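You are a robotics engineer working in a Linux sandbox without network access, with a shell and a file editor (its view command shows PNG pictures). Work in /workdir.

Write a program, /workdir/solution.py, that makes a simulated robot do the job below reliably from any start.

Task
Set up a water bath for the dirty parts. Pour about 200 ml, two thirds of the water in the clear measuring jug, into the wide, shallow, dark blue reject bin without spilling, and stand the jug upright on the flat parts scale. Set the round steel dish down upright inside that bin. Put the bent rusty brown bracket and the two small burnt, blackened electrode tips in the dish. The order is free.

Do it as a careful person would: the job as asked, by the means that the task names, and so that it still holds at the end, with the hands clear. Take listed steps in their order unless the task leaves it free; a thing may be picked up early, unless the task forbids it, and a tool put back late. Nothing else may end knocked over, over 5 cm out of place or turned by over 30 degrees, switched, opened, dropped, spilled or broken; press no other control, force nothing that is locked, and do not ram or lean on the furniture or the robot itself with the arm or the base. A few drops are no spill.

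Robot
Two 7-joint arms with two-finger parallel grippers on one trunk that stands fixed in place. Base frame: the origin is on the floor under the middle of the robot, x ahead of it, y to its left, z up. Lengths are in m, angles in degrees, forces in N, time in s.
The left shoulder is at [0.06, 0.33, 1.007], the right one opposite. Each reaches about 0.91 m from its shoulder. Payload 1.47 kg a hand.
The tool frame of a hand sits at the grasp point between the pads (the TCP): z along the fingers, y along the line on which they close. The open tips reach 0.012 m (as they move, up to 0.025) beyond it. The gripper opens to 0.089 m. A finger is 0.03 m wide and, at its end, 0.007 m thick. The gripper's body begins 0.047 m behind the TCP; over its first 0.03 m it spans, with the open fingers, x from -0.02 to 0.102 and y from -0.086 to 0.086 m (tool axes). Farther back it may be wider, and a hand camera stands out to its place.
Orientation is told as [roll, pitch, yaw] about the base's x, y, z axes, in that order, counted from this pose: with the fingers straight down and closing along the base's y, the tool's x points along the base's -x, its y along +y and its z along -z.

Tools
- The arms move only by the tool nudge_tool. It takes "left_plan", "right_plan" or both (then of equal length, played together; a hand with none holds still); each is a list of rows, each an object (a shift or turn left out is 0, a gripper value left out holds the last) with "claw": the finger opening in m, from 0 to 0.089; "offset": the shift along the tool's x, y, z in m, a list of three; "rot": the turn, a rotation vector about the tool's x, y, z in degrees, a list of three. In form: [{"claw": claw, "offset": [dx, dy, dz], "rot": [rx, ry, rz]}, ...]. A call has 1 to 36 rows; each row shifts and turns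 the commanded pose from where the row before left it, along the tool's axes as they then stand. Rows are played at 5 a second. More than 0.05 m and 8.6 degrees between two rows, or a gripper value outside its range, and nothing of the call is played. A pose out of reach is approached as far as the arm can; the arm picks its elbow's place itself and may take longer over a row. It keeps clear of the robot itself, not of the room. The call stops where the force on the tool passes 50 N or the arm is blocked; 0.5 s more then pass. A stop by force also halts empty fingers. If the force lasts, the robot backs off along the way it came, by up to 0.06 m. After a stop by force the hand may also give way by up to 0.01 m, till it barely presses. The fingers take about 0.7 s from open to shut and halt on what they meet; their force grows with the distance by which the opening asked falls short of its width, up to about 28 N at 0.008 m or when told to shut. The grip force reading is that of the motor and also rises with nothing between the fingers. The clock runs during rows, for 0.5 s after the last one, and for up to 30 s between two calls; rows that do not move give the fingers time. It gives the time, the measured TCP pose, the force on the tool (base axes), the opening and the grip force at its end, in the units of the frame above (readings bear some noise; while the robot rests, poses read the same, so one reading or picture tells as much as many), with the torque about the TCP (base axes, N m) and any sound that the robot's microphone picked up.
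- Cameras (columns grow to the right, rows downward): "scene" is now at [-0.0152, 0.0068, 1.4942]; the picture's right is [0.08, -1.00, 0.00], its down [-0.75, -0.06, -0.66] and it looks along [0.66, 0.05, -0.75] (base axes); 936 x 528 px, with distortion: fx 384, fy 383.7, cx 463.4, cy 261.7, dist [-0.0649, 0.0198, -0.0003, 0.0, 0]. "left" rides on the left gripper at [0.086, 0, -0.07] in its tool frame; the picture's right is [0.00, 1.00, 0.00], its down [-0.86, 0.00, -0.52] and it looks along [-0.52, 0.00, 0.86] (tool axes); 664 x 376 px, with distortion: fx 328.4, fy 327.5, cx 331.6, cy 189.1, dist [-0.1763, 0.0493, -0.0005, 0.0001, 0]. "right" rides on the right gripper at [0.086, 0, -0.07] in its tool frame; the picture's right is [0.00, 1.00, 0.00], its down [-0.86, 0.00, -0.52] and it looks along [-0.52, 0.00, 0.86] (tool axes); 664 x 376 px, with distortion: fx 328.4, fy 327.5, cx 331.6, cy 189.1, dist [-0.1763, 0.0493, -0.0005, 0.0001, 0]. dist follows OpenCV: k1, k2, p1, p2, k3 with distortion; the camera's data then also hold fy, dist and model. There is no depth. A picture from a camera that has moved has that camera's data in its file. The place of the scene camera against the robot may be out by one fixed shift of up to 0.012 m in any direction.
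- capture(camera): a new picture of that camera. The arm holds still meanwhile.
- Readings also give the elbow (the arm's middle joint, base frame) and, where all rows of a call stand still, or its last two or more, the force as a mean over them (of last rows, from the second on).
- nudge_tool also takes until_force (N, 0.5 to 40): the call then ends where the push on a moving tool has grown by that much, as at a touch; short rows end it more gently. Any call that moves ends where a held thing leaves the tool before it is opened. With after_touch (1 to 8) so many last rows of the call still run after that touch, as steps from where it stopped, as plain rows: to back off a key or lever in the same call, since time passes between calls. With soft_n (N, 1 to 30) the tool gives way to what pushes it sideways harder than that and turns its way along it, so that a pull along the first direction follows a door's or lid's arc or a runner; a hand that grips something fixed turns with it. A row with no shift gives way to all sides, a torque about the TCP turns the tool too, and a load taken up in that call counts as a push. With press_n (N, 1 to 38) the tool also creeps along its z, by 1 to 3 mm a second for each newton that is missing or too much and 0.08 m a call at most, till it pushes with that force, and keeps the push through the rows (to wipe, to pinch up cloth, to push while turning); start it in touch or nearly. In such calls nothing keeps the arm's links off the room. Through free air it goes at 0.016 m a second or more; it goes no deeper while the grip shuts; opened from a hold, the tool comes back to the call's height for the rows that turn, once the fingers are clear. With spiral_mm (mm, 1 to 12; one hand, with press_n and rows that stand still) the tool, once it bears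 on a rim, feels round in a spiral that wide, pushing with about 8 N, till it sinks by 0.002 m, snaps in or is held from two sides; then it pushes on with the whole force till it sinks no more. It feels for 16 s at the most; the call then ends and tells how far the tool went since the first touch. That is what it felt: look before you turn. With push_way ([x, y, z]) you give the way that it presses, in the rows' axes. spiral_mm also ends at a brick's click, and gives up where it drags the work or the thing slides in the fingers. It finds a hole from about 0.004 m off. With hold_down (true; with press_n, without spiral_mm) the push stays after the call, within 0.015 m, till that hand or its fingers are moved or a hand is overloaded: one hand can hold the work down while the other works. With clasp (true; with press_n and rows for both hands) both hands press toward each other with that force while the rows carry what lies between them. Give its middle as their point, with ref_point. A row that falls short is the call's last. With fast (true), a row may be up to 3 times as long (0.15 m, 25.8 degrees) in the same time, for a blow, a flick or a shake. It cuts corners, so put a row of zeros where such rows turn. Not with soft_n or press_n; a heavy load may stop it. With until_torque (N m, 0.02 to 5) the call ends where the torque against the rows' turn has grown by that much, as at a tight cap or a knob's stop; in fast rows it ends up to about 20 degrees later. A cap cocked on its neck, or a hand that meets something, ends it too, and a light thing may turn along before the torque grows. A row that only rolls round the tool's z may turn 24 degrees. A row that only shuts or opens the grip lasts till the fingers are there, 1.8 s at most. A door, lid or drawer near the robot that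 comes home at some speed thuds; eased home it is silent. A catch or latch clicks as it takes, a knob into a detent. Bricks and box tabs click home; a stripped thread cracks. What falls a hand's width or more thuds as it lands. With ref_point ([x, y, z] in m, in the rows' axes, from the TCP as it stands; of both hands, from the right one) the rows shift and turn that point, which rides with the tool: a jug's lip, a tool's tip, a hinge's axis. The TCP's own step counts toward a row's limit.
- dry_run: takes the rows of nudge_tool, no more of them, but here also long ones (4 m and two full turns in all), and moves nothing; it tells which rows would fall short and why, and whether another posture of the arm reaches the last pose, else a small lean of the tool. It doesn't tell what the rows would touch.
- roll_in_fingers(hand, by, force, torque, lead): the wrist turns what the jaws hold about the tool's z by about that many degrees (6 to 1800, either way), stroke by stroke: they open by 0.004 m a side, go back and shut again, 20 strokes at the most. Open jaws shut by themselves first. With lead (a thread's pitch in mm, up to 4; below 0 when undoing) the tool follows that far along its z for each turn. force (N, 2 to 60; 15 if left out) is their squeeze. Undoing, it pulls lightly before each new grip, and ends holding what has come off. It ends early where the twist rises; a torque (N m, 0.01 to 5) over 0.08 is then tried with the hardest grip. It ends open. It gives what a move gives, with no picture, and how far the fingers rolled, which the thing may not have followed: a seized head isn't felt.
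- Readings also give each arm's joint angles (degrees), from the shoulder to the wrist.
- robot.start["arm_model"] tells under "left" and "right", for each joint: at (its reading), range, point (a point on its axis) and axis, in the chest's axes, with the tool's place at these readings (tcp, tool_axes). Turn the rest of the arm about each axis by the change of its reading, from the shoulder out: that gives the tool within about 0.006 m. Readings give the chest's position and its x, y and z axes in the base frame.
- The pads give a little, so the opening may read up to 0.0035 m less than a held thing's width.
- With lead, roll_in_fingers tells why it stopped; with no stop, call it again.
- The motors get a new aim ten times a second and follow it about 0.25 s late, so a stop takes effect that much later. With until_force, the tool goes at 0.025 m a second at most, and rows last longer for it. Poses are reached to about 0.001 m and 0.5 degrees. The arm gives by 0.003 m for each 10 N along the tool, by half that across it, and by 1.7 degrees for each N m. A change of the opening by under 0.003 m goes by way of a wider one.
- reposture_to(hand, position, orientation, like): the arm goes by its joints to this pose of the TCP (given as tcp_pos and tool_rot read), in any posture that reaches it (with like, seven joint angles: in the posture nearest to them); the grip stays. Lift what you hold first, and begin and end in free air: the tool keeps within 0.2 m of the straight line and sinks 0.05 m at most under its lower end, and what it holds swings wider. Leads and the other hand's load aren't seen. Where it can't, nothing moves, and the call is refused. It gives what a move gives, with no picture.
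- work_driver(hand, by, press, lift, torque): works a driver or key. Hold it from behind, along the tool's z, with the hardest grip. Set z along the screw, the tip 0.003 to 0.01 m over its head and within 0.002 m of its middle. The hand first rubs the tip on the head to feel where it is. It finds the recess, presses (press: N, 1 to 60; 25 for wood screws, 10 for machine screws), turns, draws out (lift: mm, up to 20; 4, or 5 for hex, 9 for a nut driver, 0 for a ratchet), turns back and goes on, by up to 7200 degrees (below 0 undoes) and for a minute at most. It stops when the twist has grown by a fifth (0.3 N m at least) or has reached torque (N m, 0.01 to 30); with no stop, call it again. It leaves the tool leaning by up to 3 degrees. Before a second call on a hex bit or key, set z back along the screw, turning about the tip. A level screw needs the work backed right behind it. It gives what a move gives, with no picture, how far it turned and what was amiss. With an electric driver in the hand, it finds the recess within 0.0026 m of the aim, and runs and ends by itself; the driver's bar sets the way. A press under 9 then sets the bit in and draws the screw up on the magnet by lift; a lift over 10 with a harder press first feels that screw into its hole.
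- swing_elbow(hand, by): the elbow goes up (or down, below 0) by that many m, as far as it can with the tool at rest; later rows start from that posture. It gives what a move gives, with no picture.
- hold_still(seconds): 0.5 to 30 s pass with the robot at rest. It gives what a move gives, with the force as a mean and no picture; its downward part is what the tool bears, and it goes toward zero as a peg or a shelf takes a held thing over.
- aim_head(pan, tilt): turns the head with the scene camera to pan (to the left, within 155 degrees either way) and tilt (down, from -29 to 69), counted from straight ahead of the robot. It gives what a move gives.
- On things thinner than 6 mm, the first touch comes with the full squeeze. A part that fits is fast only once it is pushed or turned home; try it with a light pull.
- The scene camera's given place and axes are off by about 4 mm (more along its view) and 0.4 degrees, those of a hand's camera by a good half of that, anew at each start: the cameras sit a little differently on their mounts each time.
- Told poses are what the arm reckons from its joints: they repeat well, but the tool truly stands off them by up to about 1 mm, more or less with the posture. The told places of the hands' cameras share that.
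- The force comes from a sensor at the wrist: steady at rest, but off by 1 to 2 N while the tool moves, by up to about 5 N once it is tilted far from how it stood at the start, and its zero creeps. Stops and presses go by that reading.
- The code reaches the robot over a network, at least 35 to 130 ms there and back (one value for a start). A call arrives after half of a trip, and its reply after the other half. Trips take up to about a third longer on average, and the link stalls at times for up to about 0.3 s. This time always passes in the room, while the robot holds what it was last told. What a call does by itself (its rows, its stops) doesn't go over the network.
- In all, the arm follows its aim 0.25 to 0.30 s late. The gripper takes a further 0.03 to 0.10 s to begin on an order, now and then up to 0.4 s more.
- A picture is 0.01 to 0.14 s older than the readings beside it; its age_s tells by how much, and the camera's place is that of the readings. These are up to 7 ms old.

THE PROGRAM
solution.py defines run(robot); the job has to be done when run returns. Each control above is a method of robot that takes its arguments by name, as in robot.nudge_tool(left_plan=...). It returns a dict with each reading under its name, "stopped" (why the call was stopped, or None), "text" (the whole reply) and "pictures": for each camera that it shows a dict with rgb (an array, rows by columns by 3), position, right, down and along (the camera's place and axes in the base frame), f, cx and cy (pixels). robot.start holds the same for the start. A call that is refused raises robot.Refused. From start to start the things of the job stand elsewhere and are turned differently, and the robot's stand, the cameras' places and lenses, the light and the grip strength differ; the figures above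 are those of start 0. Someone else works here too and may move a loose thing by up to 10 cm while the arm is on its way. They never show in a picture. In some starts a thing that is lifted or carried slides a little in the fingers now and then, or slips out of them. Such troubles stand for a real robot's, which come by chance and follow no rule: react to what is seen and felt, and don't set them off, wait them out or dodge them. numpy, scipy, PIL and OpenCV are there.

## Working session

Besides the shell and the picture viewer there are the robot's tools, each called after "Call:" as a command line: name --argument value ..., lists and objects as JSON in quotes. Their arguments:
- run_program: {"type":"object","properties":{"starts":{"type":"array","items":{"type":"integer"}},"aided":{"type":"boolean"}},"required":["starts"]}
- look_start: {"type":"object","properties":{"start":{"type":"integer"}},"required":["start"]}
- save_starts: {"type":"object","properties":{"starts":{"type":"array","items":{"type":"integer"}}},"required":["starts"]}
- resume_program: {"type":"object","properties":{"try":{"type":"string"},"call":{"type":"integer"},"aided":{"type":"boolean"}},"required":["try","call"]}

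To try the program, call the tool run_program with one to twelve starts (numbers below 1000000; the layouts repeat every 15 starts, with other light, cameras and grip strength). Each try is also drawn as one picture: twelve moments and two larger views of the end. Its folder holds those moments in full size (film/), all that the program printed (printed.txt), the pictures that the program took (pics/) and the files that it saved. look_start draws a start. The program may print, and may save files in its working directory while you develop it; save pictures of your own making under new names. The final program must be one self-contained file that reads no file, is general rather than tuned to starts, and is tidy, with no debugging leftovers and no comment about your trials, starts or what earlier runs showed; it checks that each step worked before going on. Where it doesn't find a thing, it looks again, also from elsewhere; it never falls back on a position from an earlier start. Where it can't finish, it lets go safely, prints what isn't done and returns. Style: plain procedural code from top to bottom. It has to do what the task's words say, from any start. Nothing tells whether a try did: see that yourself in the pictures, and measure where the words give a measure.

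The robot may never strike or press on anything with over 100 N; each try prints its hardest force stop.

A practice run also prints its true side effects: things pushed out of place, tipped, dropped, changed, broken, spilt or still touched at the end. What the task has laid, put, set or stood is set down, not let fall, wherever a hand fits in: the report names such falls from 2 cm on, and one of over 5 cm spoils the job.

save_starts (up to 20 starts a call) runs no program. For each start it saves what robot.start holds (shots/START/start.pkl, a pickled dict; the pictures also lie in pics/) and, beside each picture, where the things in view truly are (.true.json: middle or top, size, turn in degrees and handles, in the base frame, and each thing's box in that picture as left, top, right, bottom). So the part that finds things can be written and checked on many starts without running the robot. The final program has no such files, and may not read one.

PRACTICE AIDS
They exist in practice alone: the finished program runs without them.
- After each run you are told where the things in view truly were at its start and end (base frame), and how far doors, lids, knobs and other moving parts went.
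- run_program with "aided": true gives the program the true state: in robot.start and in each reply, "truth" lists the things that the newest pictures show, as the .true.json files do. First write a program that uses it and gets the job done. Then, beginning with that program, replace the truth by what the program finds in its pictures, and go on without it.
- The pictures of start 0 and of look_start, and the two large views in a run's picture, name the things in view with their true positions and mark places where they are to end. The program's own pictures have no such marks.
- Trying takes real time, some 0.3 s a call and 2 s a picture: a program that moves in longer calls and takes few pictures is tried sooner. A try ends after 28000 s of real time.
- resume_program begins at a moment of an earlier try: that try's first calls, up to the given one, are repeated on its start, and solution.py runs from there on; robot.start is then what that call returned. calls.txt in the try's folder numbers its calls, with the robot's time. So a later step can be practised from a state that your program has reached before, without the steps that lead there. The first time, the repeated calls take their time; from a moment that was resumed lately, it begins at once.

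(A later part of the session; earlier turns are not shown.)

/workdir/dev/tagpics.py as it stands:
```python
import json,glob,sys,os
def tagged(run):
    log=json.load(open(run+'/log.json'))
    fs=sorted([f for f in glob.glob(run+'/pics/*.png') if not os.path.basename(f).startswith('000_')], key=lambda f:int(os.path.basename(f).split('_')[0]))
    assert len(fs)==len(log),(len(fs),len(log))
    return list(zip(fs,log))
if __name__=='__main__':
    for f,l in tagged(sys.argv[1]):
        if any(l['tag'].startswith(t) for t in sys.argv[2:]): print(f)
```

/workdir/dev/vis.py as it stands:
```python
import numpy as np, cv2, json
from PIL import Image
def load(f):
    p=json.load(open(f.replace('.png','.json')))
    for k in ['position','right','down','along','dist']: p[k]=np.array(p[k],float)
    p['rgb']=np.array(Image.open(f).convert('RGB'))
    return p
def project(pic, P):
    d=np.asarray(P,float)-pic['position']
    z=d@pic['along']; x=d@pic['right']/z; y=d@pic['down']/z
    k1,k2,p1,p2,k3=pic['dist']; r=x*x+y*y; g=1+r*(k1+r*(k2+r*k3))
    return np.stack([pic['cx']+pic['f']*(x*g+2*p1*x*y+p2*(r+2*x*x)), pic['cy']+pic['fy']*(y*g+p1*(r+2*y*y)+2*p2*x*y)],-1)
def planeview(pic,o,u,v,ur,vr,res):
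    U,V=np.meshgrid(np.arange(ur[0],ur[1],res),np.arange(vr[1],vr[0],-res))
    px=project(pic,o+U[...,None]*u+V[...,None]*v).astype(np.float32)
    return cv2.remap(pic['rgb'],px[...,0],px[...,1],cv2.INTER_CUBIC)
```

```bash
cd /workdir/dev; cat p3_old.py; echo ------; cat p2_stub.py
```

```text
# ---------------------------------------------------------------- looking closely

def view_from(bot, hand, place, height, distance, slant=10, side=0):
    """Takes a picture of a point from this far, slanting from the upright and to one side if it can."""
    arm = bot.arms[hand]
    outward = bearing(np.asarray(place[:2]) - arm.shoulder[:2])
    options = []
    for tilt, share in product(range(slant - 20, slant + 31, 5), (1, 0.5, 0)):
        camera = standing((*place[:2], outward + side * share), height) @ pointing(tilt) @ shift(z=-distance)
        pose = camera @ turn("y", 31) @ shift(-0.086, 0, 0.07)
        room = clearance(bot.things, apply(pose, hand_points(OPEN)))
        options.append((abs(tilt - slant) / 20 + (1 - share) * abs(side) / 30 + stretch(arm, pose)
                        + crowding(room, 0.04), pose))
    _, pose = cheapest(options, lambda pose: (follow(bot, hand, [pose])[1], pose))
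    if pose is None:
        raise Trouble(f"the {hand} camera cannot get a view there")
    travel(bot, hand, pose, OPEN)
    return look(bot, hand, "view")


# ---------------------------------------------------------------- the water

def rim_grip(radius, height, slope, around, side, lean):
    """The tool's pose, in a vessel's frame, for pinching its wall."""
    return turn("z", around) @ shift(radius, 0, height) @ turn("y", slope) @ turn("z", 90 * side) @ pointing(lean)


def tipped(x, y, yaw, tilt):
    """The jug's pose with its lip over (x, y), tipped so far, and all of it just above the bin's rim."""
    sag = JUG_HEIGHT * np.cos(np.radians(tilt)) - (JUG_LIP - JUG_FOOT) * np.sin(np.radians(tilt))
    return standing((x, y, yaw), BIN_HEIGHT + 0.018 + max(0, sag)) @ turn("y", -tilt) @ shift(JUG_LIP, 0, -JUG_HEIGHT)


def lip_state(pose):
    return np.r_[apply(pose, [-JUG_LIP, 0, JUG_HEIGHT])[:2], bearing(pose[:3, 0]), 0]


def jug_path(start, goal, grip, fine=1):
    """Tool poses that take the jug from one (x, y, yaw, tilt) of its lip to another."""
    count = int(fine * np.max(np.abs(goal - start) / (0.1, 0.1, 25, 15))) + 1
    return [tipped(*state) @ grip for state in np.linspace(start, goal, count + 1)[1:]]


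def plan_pour(bot, hand, start, grip, angles):
    """Picks the lip's place over the bin and the way the jug faces. Gives the cost and (lip, angles)."""
    bin_pose, fingers = standing(bot.things["bin"].place), hand_points(0.01)
    options = []
    for yaw, along in product(start[2] + np.arange(-220, 221, 20), (-0.07, -0.035, 0, 0.035, 0.07)):
        lip = np.r_[apply(bin_pose, [along, 0, 0])[:2] + 0.012 * heading(yaw), yaw, READY_TILT]
        reach = max(stretch(bot.arms[hand], tipped(*lip[:3], tilt) @ grip) for tilt in (READY_TILT, FULL_TILT))
        options.append((abs(yaw - start[2]) / 300 + 60 * along ** 2 + reach, lip))

    def finish(lip):
        pouring = jug_path(lip, np.r_[lip[:3], FULL_TILT], grip)
        room = clearance(bot.things, apply(pouring[-1], fingers), but=["jug"])
        if room < 0.012:
            return np.inf, None
        ready, carrying = follow(bot, hand, jug_path(start, lip, grip), angles)
        return max(carrying, follow(bot, hand, pouring, ready)[1] if ready is not None else 0), (lip, ready)

    return cheapest(options, finish, 25)


def plan_stand(bot, hand, lip, grip, angles):
    """Picks the way the jug faces on the scale. Gives the cost and the tool's poses to just above it."""
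    middle = apply(standing(bot.things["scale"].place), [SCALE_PAN, 0, 0])
    options = []
    for yaw in lip[2] + np.arange(-220, 221, 20):
        down = standing((*middle[:2], yaw), SCALE_HEIGHT) @ grip
        above = lifted(bot, hand, down, BIN_HEIGHT)
        goal = np.r_[lip_state(above @ np.linalg.inv(grip))[:2], yaw, 0]
        reach = max(stretch(bot.arms[hand], pose) for pose in (above, down))
        options.append((abs(yaw - lip[2]) / 300 + reach, goal, lifted(bot, hand, down, 0.05)))

    def finish(goal, hover):
        path = jug_path(lip, goal, grip) + [hover]
        return follow(bot, hand, path, angles)[1], jug_path(lip, goal, grip, 3) + [hover]

    return cheapest(options, finish, 10)


def plan_jug_grip(bot, hand):
    """Picks a pinch on the jug's rim from which the arm can both pour and reach the scale."""
    jug, fingers = standing(bot.things["jug"].place), hand_points(RIM_OPENING)
    options = []
    for around, side, lean in product((-90, -70, -50, 50, 70, 90), (-1, 1), (-15, 0, 15, 30)):
        grip = rim_grip(JUG_RIM - 0.003, JUG_HEIGHT - (0.026 if lean < 20 else 0.02), 4, around, side, lean)
        room = clearance(bot.things, apply(jug @ grip, fingers), but=["jug"])
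        reach = stretch(bot.arms[hand], lifted(bot, hand, jug @ grip, 0.06))
        options.append((reach + crowding(room, 0.02) + abs(lean) / 100 + 0.5 * (side * around > 0), grip))

    def finish(grip):
        poses = [lifted(bot, hand, jug @ grip, height) for height in (0.13, 0.06, 0, 0.06, BIN_HEIGHT + 0.018)]
        angles, lifting = follow(bot, hand, poses)
        if angles is None:
            return np.inf, None
        pouring, plan = plan_pour(bot, hand, lip_state(poses[-1] @ np.linalg.inv(grip)), grip, angles)
        if plan is None:
            return np.inf, None
        return lifting + pouring + plan_stand(bot, hand, plan[0], grip, plan[1])[0], grip

    return cheapest(options, finish, 24)


RIM_OPENING = 0.036
READY_TILT, FULL_TILT = 40, 78


def weigh(bot, hand):
    bot.robot.hold_still(seconds=1)
    bot.now = bot.robot.hold_still(seconds=2)
    return -bot.now[hand + "_ft_force"][2]


def pour_water(bot):
    things = bot.things
    hand = take_hand(bot, *(things[name].place for name in ("jug", "bin", "scale")))
    refind(bot, "scale", [view_from(bot, hand, things["scale"].place, 0.02, 0.33)])
    refind(bot, "bin", [view_from(bot, hand, things["bin"].place, 0.08, 0.33)])
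    refind(bot, "jug", [view_from(bot, hand, things["jug"].place, 0.07, 0.28, 30, side) for side in (35, -35)])
    cost, grip = plan_jug_grip(bot, hand)
    print("jug grip", hand, round(cost, 2), np.round(grip[:3, 3], 3), np.round(grip[:3, 2], 2), np.round(grip[:3, 0], 2))
    for _ in range(3):
        before = things["jug"].place
        travel(bot, hand, lifted(bot, hand, standing(before) @ grip, 0.07), RIM_OPENING)
        refind(bot, "jug", [look(bot, hand, "jug hover")])
        if apart(before, things["jug"].place) < 0.012:
            break
        cost, grip = plan_jug_grip(bot, hand)
    pose = standing(things["jug"].place) @ grip
    move_freely(bot, hand, [shift(z=0.065) @ pose])
    print("down", move(bot, hand, [pose], speed=0.025, touch=4))
    look(bot, hand, "jug at")
    set_fingers(bot, hand, 0.0)
    report(bot, hand, "jug", "shut")
    look(bot, hand, "jug shut")
    jug = things.pop("jug")
    move_freely(bot, hand, [shift(z=0.015) @ pose], speed=0.03)
    high = lifted(bot, hand, pose, BIN_HEIGHT + 0.018)
    move_freely(bot, hand, [lifted(bot, hand, pose, 0.07), high], speed=0.08)
    look(bot, hand, "jug high")
    report(bot, hand, "jug", "high")
    refind(bot, "bin", [look(bot, "scene", "bin check")])
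    start = lip_state(high @ np.linalg.inv(grip))
    cost, (lip, _) = plan_pour(bot, hand, start, grip, joints(bot, hand))
    print("pour", round(cost, 2), np.round(start, 2), np.round(lip, 2))
    move_freely(bot, hand, jug_path(start, lip, grip, 3), speed=0.12, spin=30)
    look(bot, hand, "jug ready")
    full = weigh(bot, hand)
    report(bot, hand, "jug", "ready")
    for tilt in (73.5,):
        steep = np.r_[lip[:3], 55]
        move_freely(bot, hand, jug_path(lip, steep, grip, 3), spin=15)
        move_freely(bot, hand, jug_path(steep, np.r_[lip[:3], tilt], grip, 3), spin=4)
        bot.now = bot.robot.hold_still(seconds=4)
        look(bot, hand, "jug pouring")
        report(bot, hand, "jug", "tilt %d" % tilt)
        move_freely(bot, hand, jug_path(np.r_[lip[:3], tilt], lip, grip, 3), spin=15)
        print("poured", tilt, round((full - weigh(bot, hand)) / 0.00981))
    report(bot, hand, "jug", "back")
    cost, path = plan_stand(bot, hand, lip, grip, joints(bot, hand))
    print("stand", round(cost, 2))
    move_freely(bot, hand, path, speed=0.12, spin=30)
    look(bot, hand, "jug over scale")
    look(bot, "scene", "jug over scale")
    report(bot, hand, "jug", "over scale")
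    print("touched", not move(bot, hand, [shift(z=-0.06) @ path[-1]], speed=0.02, touch=3))
    report(bot, hand, "jug", "down")
    jug.place, jug.height = np.r_[(tool_pose(bot, hand) @ np.linalg.inv(grip))[:2, 3], bearing((tool_pose(bot, hand) @ np.linalg.inv(grip))[:3, 0])], SCALE_HEIGHT
    set_fingers(bot, hand, RIM_OPENING)
    move_freely(bot, hand, [shift(z=0.07) @ tool_pose(bot, hand)], speed=0.06)
    things["jug"] = jug
    view_from(bot, hand, jug.place, 0.07, 0.3, 10)
    report(bot, hand, "jug", "end")


# ---------------------------------------------------------------- the parts

def plan_part_grip(bot, hand, name):
    """Picks how to take a part. Gives the cost and (pose, opening, width, lean)."""
    part, arm = bot.things[name], bot.arms[hand]
    outward = bearing(part.place[:2] - arm.shoulder[:2])
    if part.kind == "tip":
        ways = [(outward + yaw, PART_SIZE["tip"][0], 0.003, 0) for yaw in range(-120, 121, 15)]
    else:
        ways = [(part.place[2] + yaw, PART_SIZE["bracket"][1], 0.003, 0) for yaw in (0, 180)]
        ways += [(part.place[2] + yaw, BRACKET_HAT, 0.009, 0.6) for yaw in (-90, 90)]
    options = []
    for (yaw, width, floor, dislike), lean, spare in product(ways, (0, 10, 20, 30, 40, 45, 50, 55), (0.028, 0.014)):
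        sin, cos, tip = np.sin(np.radians(lean)), np.cos(np.radians(lean)), finger_reach(width)
        ahead = (tip - 0.008) * sin - 0.01 * sin * cos
        pose = standing((*part.place[:2], yaw)) @ shift(-ahead, 0, floor + tip * cos + 0.015 * sin) @ pointing(lean)
        points = apply(pose, hand_points(width + spare))
        cost = (dislike + (lean / 45) ** 2 + (wrap(yaw - outward) / 150) ** 2 + 0.5 * (spare < 0.02)
                + stretch(arm, lifted(bot, hand, pose, 0.04))
                + crowding(clearance(bot.things, points, but=[name]), 0.012) + clutter(bot, points))
        options.append((cost, pose, width + spare, width, lean))

    def finish(pose, *rest):
        return follow(bot, hand, [lifted(bot, hand, pose, height) for height in (0.22, 0.06, 0)])[1], (pose, *rest)

    return cheapest(options, finish)


def carry_path(bot, hand, goal, points, yaw, but=()):
    """Tool poses that lift what is held, take it across as low as is safe and end above the goal."""
    start = tool_pose(bot, hand)
    for height in (0.065, 0.095, 0.125, 0.15):
        first, last = lifted(bot, hand, start, height), lifted(bot, hand, goal, height)
        lean = turn_between(turn("z", yaw) @ first, last)
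        count = int(max(abs(yaw) / 20, np.linalg.norm(last[:3, 3] - first[:3, 3]) / 0.04)) + 1
        path = [lifted(bot, hand, start, 0.05)]
        for share in np.linspace(0, 1, count + 1):
            pose = turn("z", yaw * share) @ first
            pose[:3, :3] = pose[:3, :3] @ cv2.Rodrigues(np.radians(lean) * share)[0]
            pose[:3, 3] = first[:3, 3] + share * (last[:3, 3] - first[:3, 3])
            path.append(pose)
        if min(clearance(bot.things, apply(pose, points), but) for pose in path[1:]) > 0.017:
            break
    return path + [lifted(bot, hand, goal, 0.06)]


def plan_lay(bot, hand, kind, held, width, lean):
    """Picks a free spot in the dish. Gives the cost and (the tool's pose there, the path to above it)."""
    dish, arm, now = bot.things["dish"], bot.arms[hand], tool_pose(bot, hand)
    load = apply(held, part_points(kind))
    points = np.vstack([load, hand_points(width + 0.008)])
    middle, facing = load.mean(0), bearing(now[:3, 0])
    spots = [(0, 0, 0)] if kind == "bracket" else np.vstack([ring(0.038, 0, 24), ring(0.02, 0, 6)])
    options = []
    for spot, yaw, less in product(spots, range(-180, 181, 15), (0, 10, 20)):
        if less > lean:
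            continue
        pose = turn("z", facing + yaw) @ pointing(lean - less)
        x, y, _ = spot - apply(pose, middle)
        pose = shift(dish.place[0] + x, dish.place[1] + y,
                     BENCH + dish.height + DISH_FLOOR - apply(pose, points)[:, 2].min()) @ pose
        room = clearance(bot.things, apply(pose, points))
        options.append((crowding(room, 0.01) + (less / 20) ** 2 + abs(yaw) / 400 + stretch(arm, pose), pose, yaw))

    def finish(pose, yaw):
        path = carry_path(bot, hand, pose, points, yaw)
        return follow(bot, hand, path + [pose], joints(bot, hand))[1], (pose, path)

    return cheapest(options, finish)


def lay_part(bot, name):
    things = bot.things
    part = things[name]
    hand = take_hand(bot, part.place, things["dish"].place)
    refind(bot, name, [view_from(bot, hand, part.place, 0.01, 0.28, 25)])
    for _ in range(3):
        before = part.place
        cost, (pose, opening, width, lean) = plan_part_grip(bot, hand, name)
        print(name, "grip", round(cost, 2), "facing", round(bearing(pose[:3, 0])), lean, opening)
        travel(bot, hand, lifted(bot, hand, pose, 0.06), opening)
        refind(bot, name, [look(bot, hand, "part hover")])
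        if apart(before, part.place) < 0.012:
            break
    pose = shift(*(part.place - before)[:2]) @ pose
    move_freely(bot, hand, [shift(z=0.04) @ pose])
    print("down", move(bot, hand, [pose], speed=0.025, touch=4))
    set_fingers(bot, hand, 0.0)
    look(bot, hand, "part shut")
    report(bot, hand, name, "shut")
    held = np.linalg.inv(tool_pose(bot, hand)) @ standing(part.place)
    del things[name]
    cost, (goal, path) = plan_lay(bot, hand, part.kind, held, width, lean)
    print(name, "lay", round(cost, 2), "facing", round(bearing(goal[:3, 0])), np.round(goal[:3, 2], 2))
    move_freely(bot, hand, path, speed=0.15)
    before = things["dish"].place
    refind(bot, "dish", [look(bot, hand, "part over dish")])
    report(bot, hand, name, "over dish")
    goal = shift(*(things["dish"].place - before)[:2]) @ goal
    move_freely(bot, hand, [shift(z=0.05) @ goal])
    print("touched", not move(bot, hand, [shift(z=-0.003) @ goal], speed=0.025, touch=3), np.round(tool_pose(bot, hand)[:3, 3] - goal[:3, 3], 4))
    report(bot, hand, name, "down")
    there = tool_pose(bot, hand) @ held
    set_fingers(bot, hand, width + 0.008)
    move_freely(bot, hand, [shift(z=0.06) @ tool_pose(bot, hand)], speed=0.06)
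    part.place, part.height = np.r_[there[:2, 3], bearing(there[:3, 0])], DISH_FLOOR
    things[name] = part
    refind(bot, name, [look(bot, hand, "part laid")])
    report(bot, hand, name, "laid")


# ---------------------------------------------------------------- the dish

DISH_OPENING = 0.03


def plan_dish_down(bot, hand, start, grip, angles):
    """Picks the dish's place in the bin. Gives the cost and (the tool's pose there, the path to above it)."""
    bin_pose, fingers, arm = standing(bot.things["bin"].place), hand_points(DISH_OPENING), bot.arms[hand]
    facing = bearing(start[:3, 0])
    first = lifted(bot, hand, start @ grip, BIN_HEIGHT + 0.025)
    options = []
    for along, yaw in product((-0.05, -0.025, 0, 0.025, 0.05), range(-200, 201, 10)):
        pose = standing((*apply(bin_pose, [along, 0, 0])[:2], facing + yaw), BIN_FLOOR) @ grip
        room = clearance({"bin": bot.things["bin"]}, apply(pose, fingers))
        options.append((crowding(room, 0.02) + 100 * along ** 2 + abs(yaw) / 400
                        + stretch(arm, shift(z=BIN_HEIGHT + 0.02) @ pose), pose, yaw))

    def finish(pose, yaw):
        dish = first @ np.linalg.inv(grip)
        above = shift(z=BIN_HEIGHT + 0.02) @ pose @ np.linalg.inv(grip)
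        path = [lifted(bot, hand, start @ grip, 0.06), first] + [step @ grip for step in swept(dish, above[:3, 3], yaw)]
        return follow(bot, hand, path + [pose], angles)[1], (pose, path)

    return cheapest(options, finish, 12)


def plan_dish_grip(bot, hand):
    """Picks a pinch on the dish's rim with which the hand also fits into the bin."""
    dish, fingers = standing(bot.things["dish"].place), hand_points(DISH_OPENING)
    options = []
    for around, side, lean in product(range(0, 360, 15), (-1, 1), (0, 15, 30)):
        grip = rim_grip(DISH_RIM - 0.003, DISH_HEIGHT - (0.004 if lean < 20 else 0), 20, around, side, lean)
        points = apply(dish @ grip, fingers)
        options.append((crowding(clearance(bot.things, points, but=["dish"]), 0.012) + lean / 60 + clutter(bot, points)
                        + stretch(bot.arms[hand], lifted(bot, hand, dish @ grip, BIN_HEIGHT + 0.025)), grip))

    def finish(grip):
        angles, taking = follow(bot, hand, [lifted(bot, hand, dish @ grip, height) for height in (0.22, 0.06, 0)])
        if angles is None:
            return np.inf, None
        return taking + plan_dish_down(bot, hand, dish, grip, angles)[0], grip

    return cheapest(options, finish, 40)


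def place_dish(bot):
    things = bot.things
    dish = things["dish"]
    hand = take_hand(bot, dish.place, things["bin"].place)
    refind(bot, "bin", [view_from(bot, hand, things["bin"].place, 0.08, 0.33)])
    refind(bot, "dish", [view_from(bot, hand, dish.place, 0.03, 0.28, 5)])
    for _ in range(3):
        before = dish.place
        cost, grip = plan_dish_grip(bot, hand)
        print("dish grip", round(cost, 2), np.round((standing(before) @ grip)[:3, 2], 2), np.round((standing(before) @ grip)[:3, 0], 2))
        travel(bot, hand, lifted(bot, hand, standing(before) @ grip, 0.06), DISH_OPENING)
        refind(bot, "dish", [look(bot, hand, "dish hover")])
        dish.place[2] = before[2]
        if apart(before, dish.place) < 0.012:
            break
    pose = standing(dish.place) @ grip
    move_freely(bot, hand, [pose @ shift(z=-0.04)])
    print("down", move(bot, hand, [pose], speed=0.025, touch=4))
    set_fingers(bot, hand, 0.0)
    look(bot, hand, "dish shut")
    report(bot, hand, "dish", "shut")
    for name in [name for name, thing in things.items() if thing.kind in ("dish", "tip", "bracket")]:
        del things[name]
    cost, (goal, path) = plan_dish_down(bot, hand, standing(dish.place), grip, joints(bot, hand))
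    print("dish down", round(cost, 2), "room", clearance(things, apply(goal, hand_points(DISH_OPENING))))
    move_freely(bot, hand, [shift(z=0.015) @ pose], speed=0.03)
    report(bot, hand, "dish", "lifted")
    move_freely(bot, hand, path, speed=0.12, spin=30)
    before = things["bin"].place
    look(bot, "scene", "dish over bin")
    refind(bot, "bin", [look(bot, hand, "dish over bin")])
    report(bot, hand, "dish", "over bin")
    print("touched", not move(bot, hand, [shift(z=-0.006) @ goal], speed=0.025, touch=3), np.round(tool_pose(bot, hand)[:3, 3] - goal[:3, 3], 4))
    report(bot, hand, "dish", "down")
    set_fingers(bot, hand, 0.022)
    back = tool_pose(bot, hand) @ shift(z=-0.032)
    move_freely(bot, hand, [back, shift(z=0.07) @ back], speed=0.06)
    view_from(bot, hand, (goal @ np.linalg.inv(grip))[:3, 3], 0.03, 0.3, 25)
    report(bot, hand, "dish", "end")


def run(robot):
    bot = SimpleNamespace(robot=robot, now=robot.start, things={}, views=[],
                          arms={hand: arm_of(robot.start, hand) for hand in HANDS})
    for hand in HANDS:
        park(bot, hand)
    survey(bot)
    middle = bot.things["bin"].place
    bot.now = robot.aim_head(pan=bearing(middle) - 10, tilt=42)
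    import traceback
    for step, args in [(pour_water, ()), (lay_part, ("bracket",)), (lay_part, ("first tip",)), (lay_part, ("second tip",)), (place_dish, ())]:
        try:
            step(bot, *args)
        except Exception:
            print(traceback.format_exc()[-600:])
    for hand in HANDS:
        park(bot, hand)
    look(bot, "scene", "end")
------

# ---------------------------------------------------------------- stub perception
import json
NAMES = {"bin": "blue reject bin", "jug": "measuring jug", "dish": "steel parts dish", "bracket": "bent rusty bracket",
         "tip": "burnt electrode tip", "scale": "parts scale pan"}
LOG = []
def true_places(truth, kind):
    out = []
    for t in truth:
        if t["name"] == NAMES[kind]:
            c, yaw = np.array(t.get("centre", t.get("top"))), t["yaw"]
            if kind == "jug": c[:2] -= 0.016 * heading(yaw)
            if kind == "bin": yaw += 90
            if kind == "scale": yaw -= 90; c[:2] += 0.018 * heading(yaw)
            out.append((np.r_[c[:2], yaw], t.get("foot_top_z", [0.9])[0] - 0.9, t.get("tilt", 0)))
    return out

def look(bot, camera, tag=""):
    r = bot.robot.capture(camera=camera)
    LOG.append(dict(camera=camera, tag=tag, truth=r.get("truth"), now={k: v for k, v in bot.now.items() if k.startswith(HANDS) or k == "clock"}))
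    json.dump(LOG, open("log.json", "w"))
    return r

def survey(bot):
    views = []
    for pan in (-20, 20, 55):
        bot.now = bot.robot.aim_head(pan=pan, tilt=42)
        views.append(look(bot, "scene", "survey"))
    for v in views:
        for kind in NAMES:
            for place, h, _ in true_places(v["truth"], kind):
                if not any(t.kind == kind and apart(t.place, place) < 0.02 for t in bot.things.values()):
                    name = kind if kind != "tip" else ("first tip" if "first tip" not in bot.things else "second tip")
                    bot.things[name] = SimpleNamespace(kind=kind, place=place, height=0.0)
    print(sorted(bot.things))

def refind(bot, name, views, radius=0.12):
    thing = bot.things[name]
    others = [t.place for n, t in bot.things.items() if n != name and t.kind == thing.kind]
    c = [p for v in views[-1:] for p in true_places(v["truth"], thing.kind) if all(apart(p[0], o) > 0.01 for o in others)]
    c = [p for p in c if apart(p[0], thing.place) < radius]
    if not c:
        print("not seen", name); return False
    p = min(c, key=lambda p: apart(p[0], thing.place))
    if apart(p[0], thing.place) > 0.008: print("MOVED", name, thing.place, p[0])
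    thing.place = p[0]
    return True

def clutter(bot, points):
    return 0.0

def report(bot, hand, name, tag):
    t = bot.now.get("truth", [])
    T = tool_pose(bot, hand)
    kind = "tip" if "tip" in name else name
    c = [x for x in t if x["name"] == NAMES[kind]]
    s = ""
    if c:
        x = min(c, key=lambda x: np.linalg.norm(np.array(x["centre"]) - T[:3, 3]))
        s = f"at {x['centre']} yaw {x['yaw']} tilt {x['tilt']} inhand {np.round(apply(np.linalg.inv(T), x['centre']), 3)}"
    print(f"  {bot.now['clock']:.0f}s {name} {tag}: F {bot.now[hand + '_ft_force']} T {bot.now[hand + '_wrist_torque']} gap {finger_gap(bot, hand)} {s} q {np.round(joints(bot, hand)).astype(int).tolist()}")
```

View /workdir/start0/pics/000_scene.png

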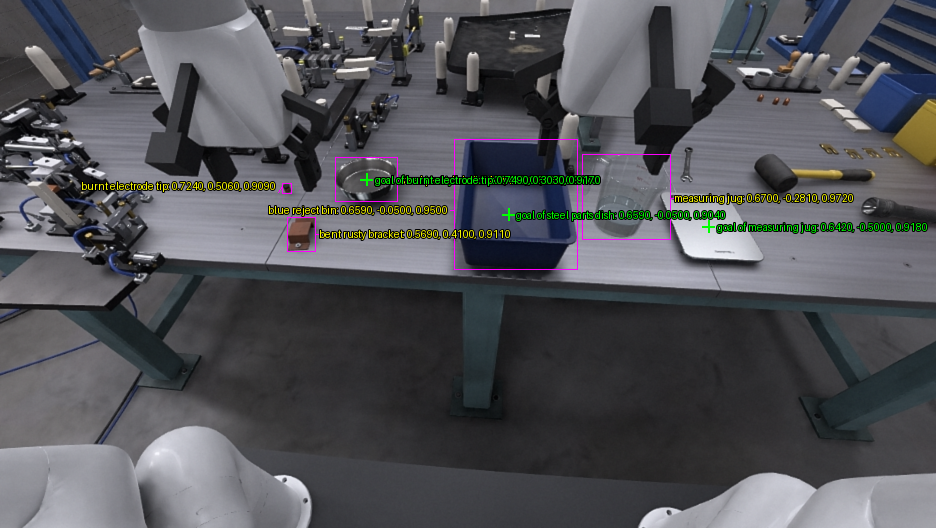

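```bash
cd /workdir; ls; ls -d tries/* 2>/dev/null | tail -30; cat dev/lib.py dev/data.py dev/offline.py
```

```text
dev
m.png
m0.png
m1.png
m2.png
m_jug.png
pics
runs
shots
solution.py
start0
import sys,pickle,time; sys.path.insert(0,'/workdir/dev')
from data import *
from collections import defaultdict
for _p in ('p0_head','p1_arm','p2_see'): exec(compile(open(f'/workdir/dev/{_p}.py').read(),_p,'exec'))
np.set_printoptions(precision=3,suppress=True,linewidth=200)
def replay(run):
    n=int(run.split('start')[-1])%15
    st=pickle.load(open(f'/workdir/shots/{n}/start.pkl','rb'))
    bot=SimpleNamespace(now=None,things={},views=[],casts=defaultdict(list),arms={h:arm_of(st,h) for h in HANDS})
    for f,l in tagged(run):
        bot.now=l['now']; p=load(f); v=develop(bot,l['camera'],p); v.rgb=p['rgb']; v.file=f; bot.views.append(v)
        yield bot,v,l
def draw(v,looks,pose,im=None,col=(255,0,0)):
    im=v.rgb.copy() if im is None else im
    for w,s,c,P in looks.lines:
        for u in project(v,apply(pose,P))[0]:
            if np.isfinite(u).all() and abs(u).max()<5000: cv2.circle(im,tuple(int(round(float(x))) for x in u),1,col,-1)
    return im
def sheet(ims,cols,out='/workdir/m.png',scale=1):
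    from PIL import Image
    h=max(i.shape[0] for i in ims); w=max(i.shape[1] for i in ims)
    W=np.zeros((h*((len(ims)+cols-1)//cols),w*cols,3),np.uint8)
    for k,i in enumerate(ims): W[k//cols*h:k//cols*h+i.shape[0],k%cols*w:k%cols*w+i.shape[1]]=i
    Image.fromarray(cv2.resize(W,None,fx=scale,fy=scale,interpolation=cv2.INTER_AREA)).save(out)
def cached():
    for v in pickle.load(open('/tmp/views.pkl','rb')):
        for n in('light','red','blue'): setattr(v,n,getattr(v,n).astype(np.float32))
        yield v
def share_seen(v,looks,pose):
    P=np.vstack([l[3] for l in looks.lines]); im=v.light.copy(); im[v.hidden]=np.nan
    return np.isfinite(sample(im,project(v,apply(pose,P)[None])[0])).mean()
import glob,json,os,sys,numpy as np
sys.path.insert(0,os.path.dirname(__file__))
from vis import load
from tagpics import tagged
NAMES = {"bin": "blue reject bin", "jug": "measuring jug", "dish": "steel parts dish", "bracket": "bent rusty bracket",
         "tip": "burnt electrode tip", "scale": "parts scale pan"}
def hd(a): return np.array([np.cos(np.radians(a)),np.sin(np.radians(a))])
def true_places(truth, kind):
    out = []
    for t in truth or []:
        if t["name"] == NAMES[kind]:
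            c, yaw = np.array(t.get("centre", t.get("top")),float), t["yaw"]
            if kind == "jug": c[:2] -= 0.016 * hd(yaw)
            if kind == "bin": yaw += 90
            if kind == "scale": yaw -= 90; c[:2] += 0.018 * hd(yaw)
            out.append((np.r_[c[:2], yaw], t.get("foot_top_z", [0.9])[0] - 0.9, t.get("tilt", 0)))
    return out
def runs(): return sorted(r for r in glob.glob('/workdir/runs/*') if os.path.exists(r+'/log.json') and int(os.path.basename(r)[:3])>=8)
import sys, pickle, json, time, numpy as np
sys.path.insert(0,'/workdir')
import solution as S
from types import SimpleNamespace as NS
def true_things(s):
    truth=[]
    for c in ['scene','left','right']:
        for t in json.load(open(f'/workdir/shots/{s}/pics/000_{c}.true.json'))['things']:
            if not any(u['name']==t['name'] and u.get('centre')==t.get('centre') for u in truth): truth.append(t)
    return truth
for s in range(15):
    st=pickle.load(open(f'/workdir/shots/{s}/start.pkl','rb'))
    bot=NS(now=st,things={},views=[],arms={h:S.arm_of(st,h) for h in S.HANDS})
    for kind in S.NAMES:
        for k,(p,h,_) in enumerate(S.true_places(true_things(s),kind)):
            if kind=='scale' and s==1: p=np.r_[p[:2],45]
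            bot.things[kind+(str(k) if kind=='tip' else '')]=NS(kind=kind,place=p,height=0.)
    t=time.time()
    hand='left' if s==1 else 'right'
    c,g=S.plan_jug_grip(bot,hand)
    out=f'{s} jug {c:.2f} '+(f'around {S.bearing(g[:3,3]):.0f} z {np.round(g[:3,2],2)}' if g is not None else '')+f' {time.time()-t:.1f}s |'
    for n in bot.things:
        if n[:3] in('tip','bra'):
            c,r=S.plan_part_grip(bot,'left',n)
            out+=f' {n} {c:.1f} '+(f'f{S.bearing(r[0][:3,0]):.0f} l{r[3]} o{r[1]:.3f}' if r else '')
    t=time.time();c,g=S.plan_dish_grip(bot,'left')
    print(out,f'| dish {c:.2f} {time.time()-t:.1f}s')
```

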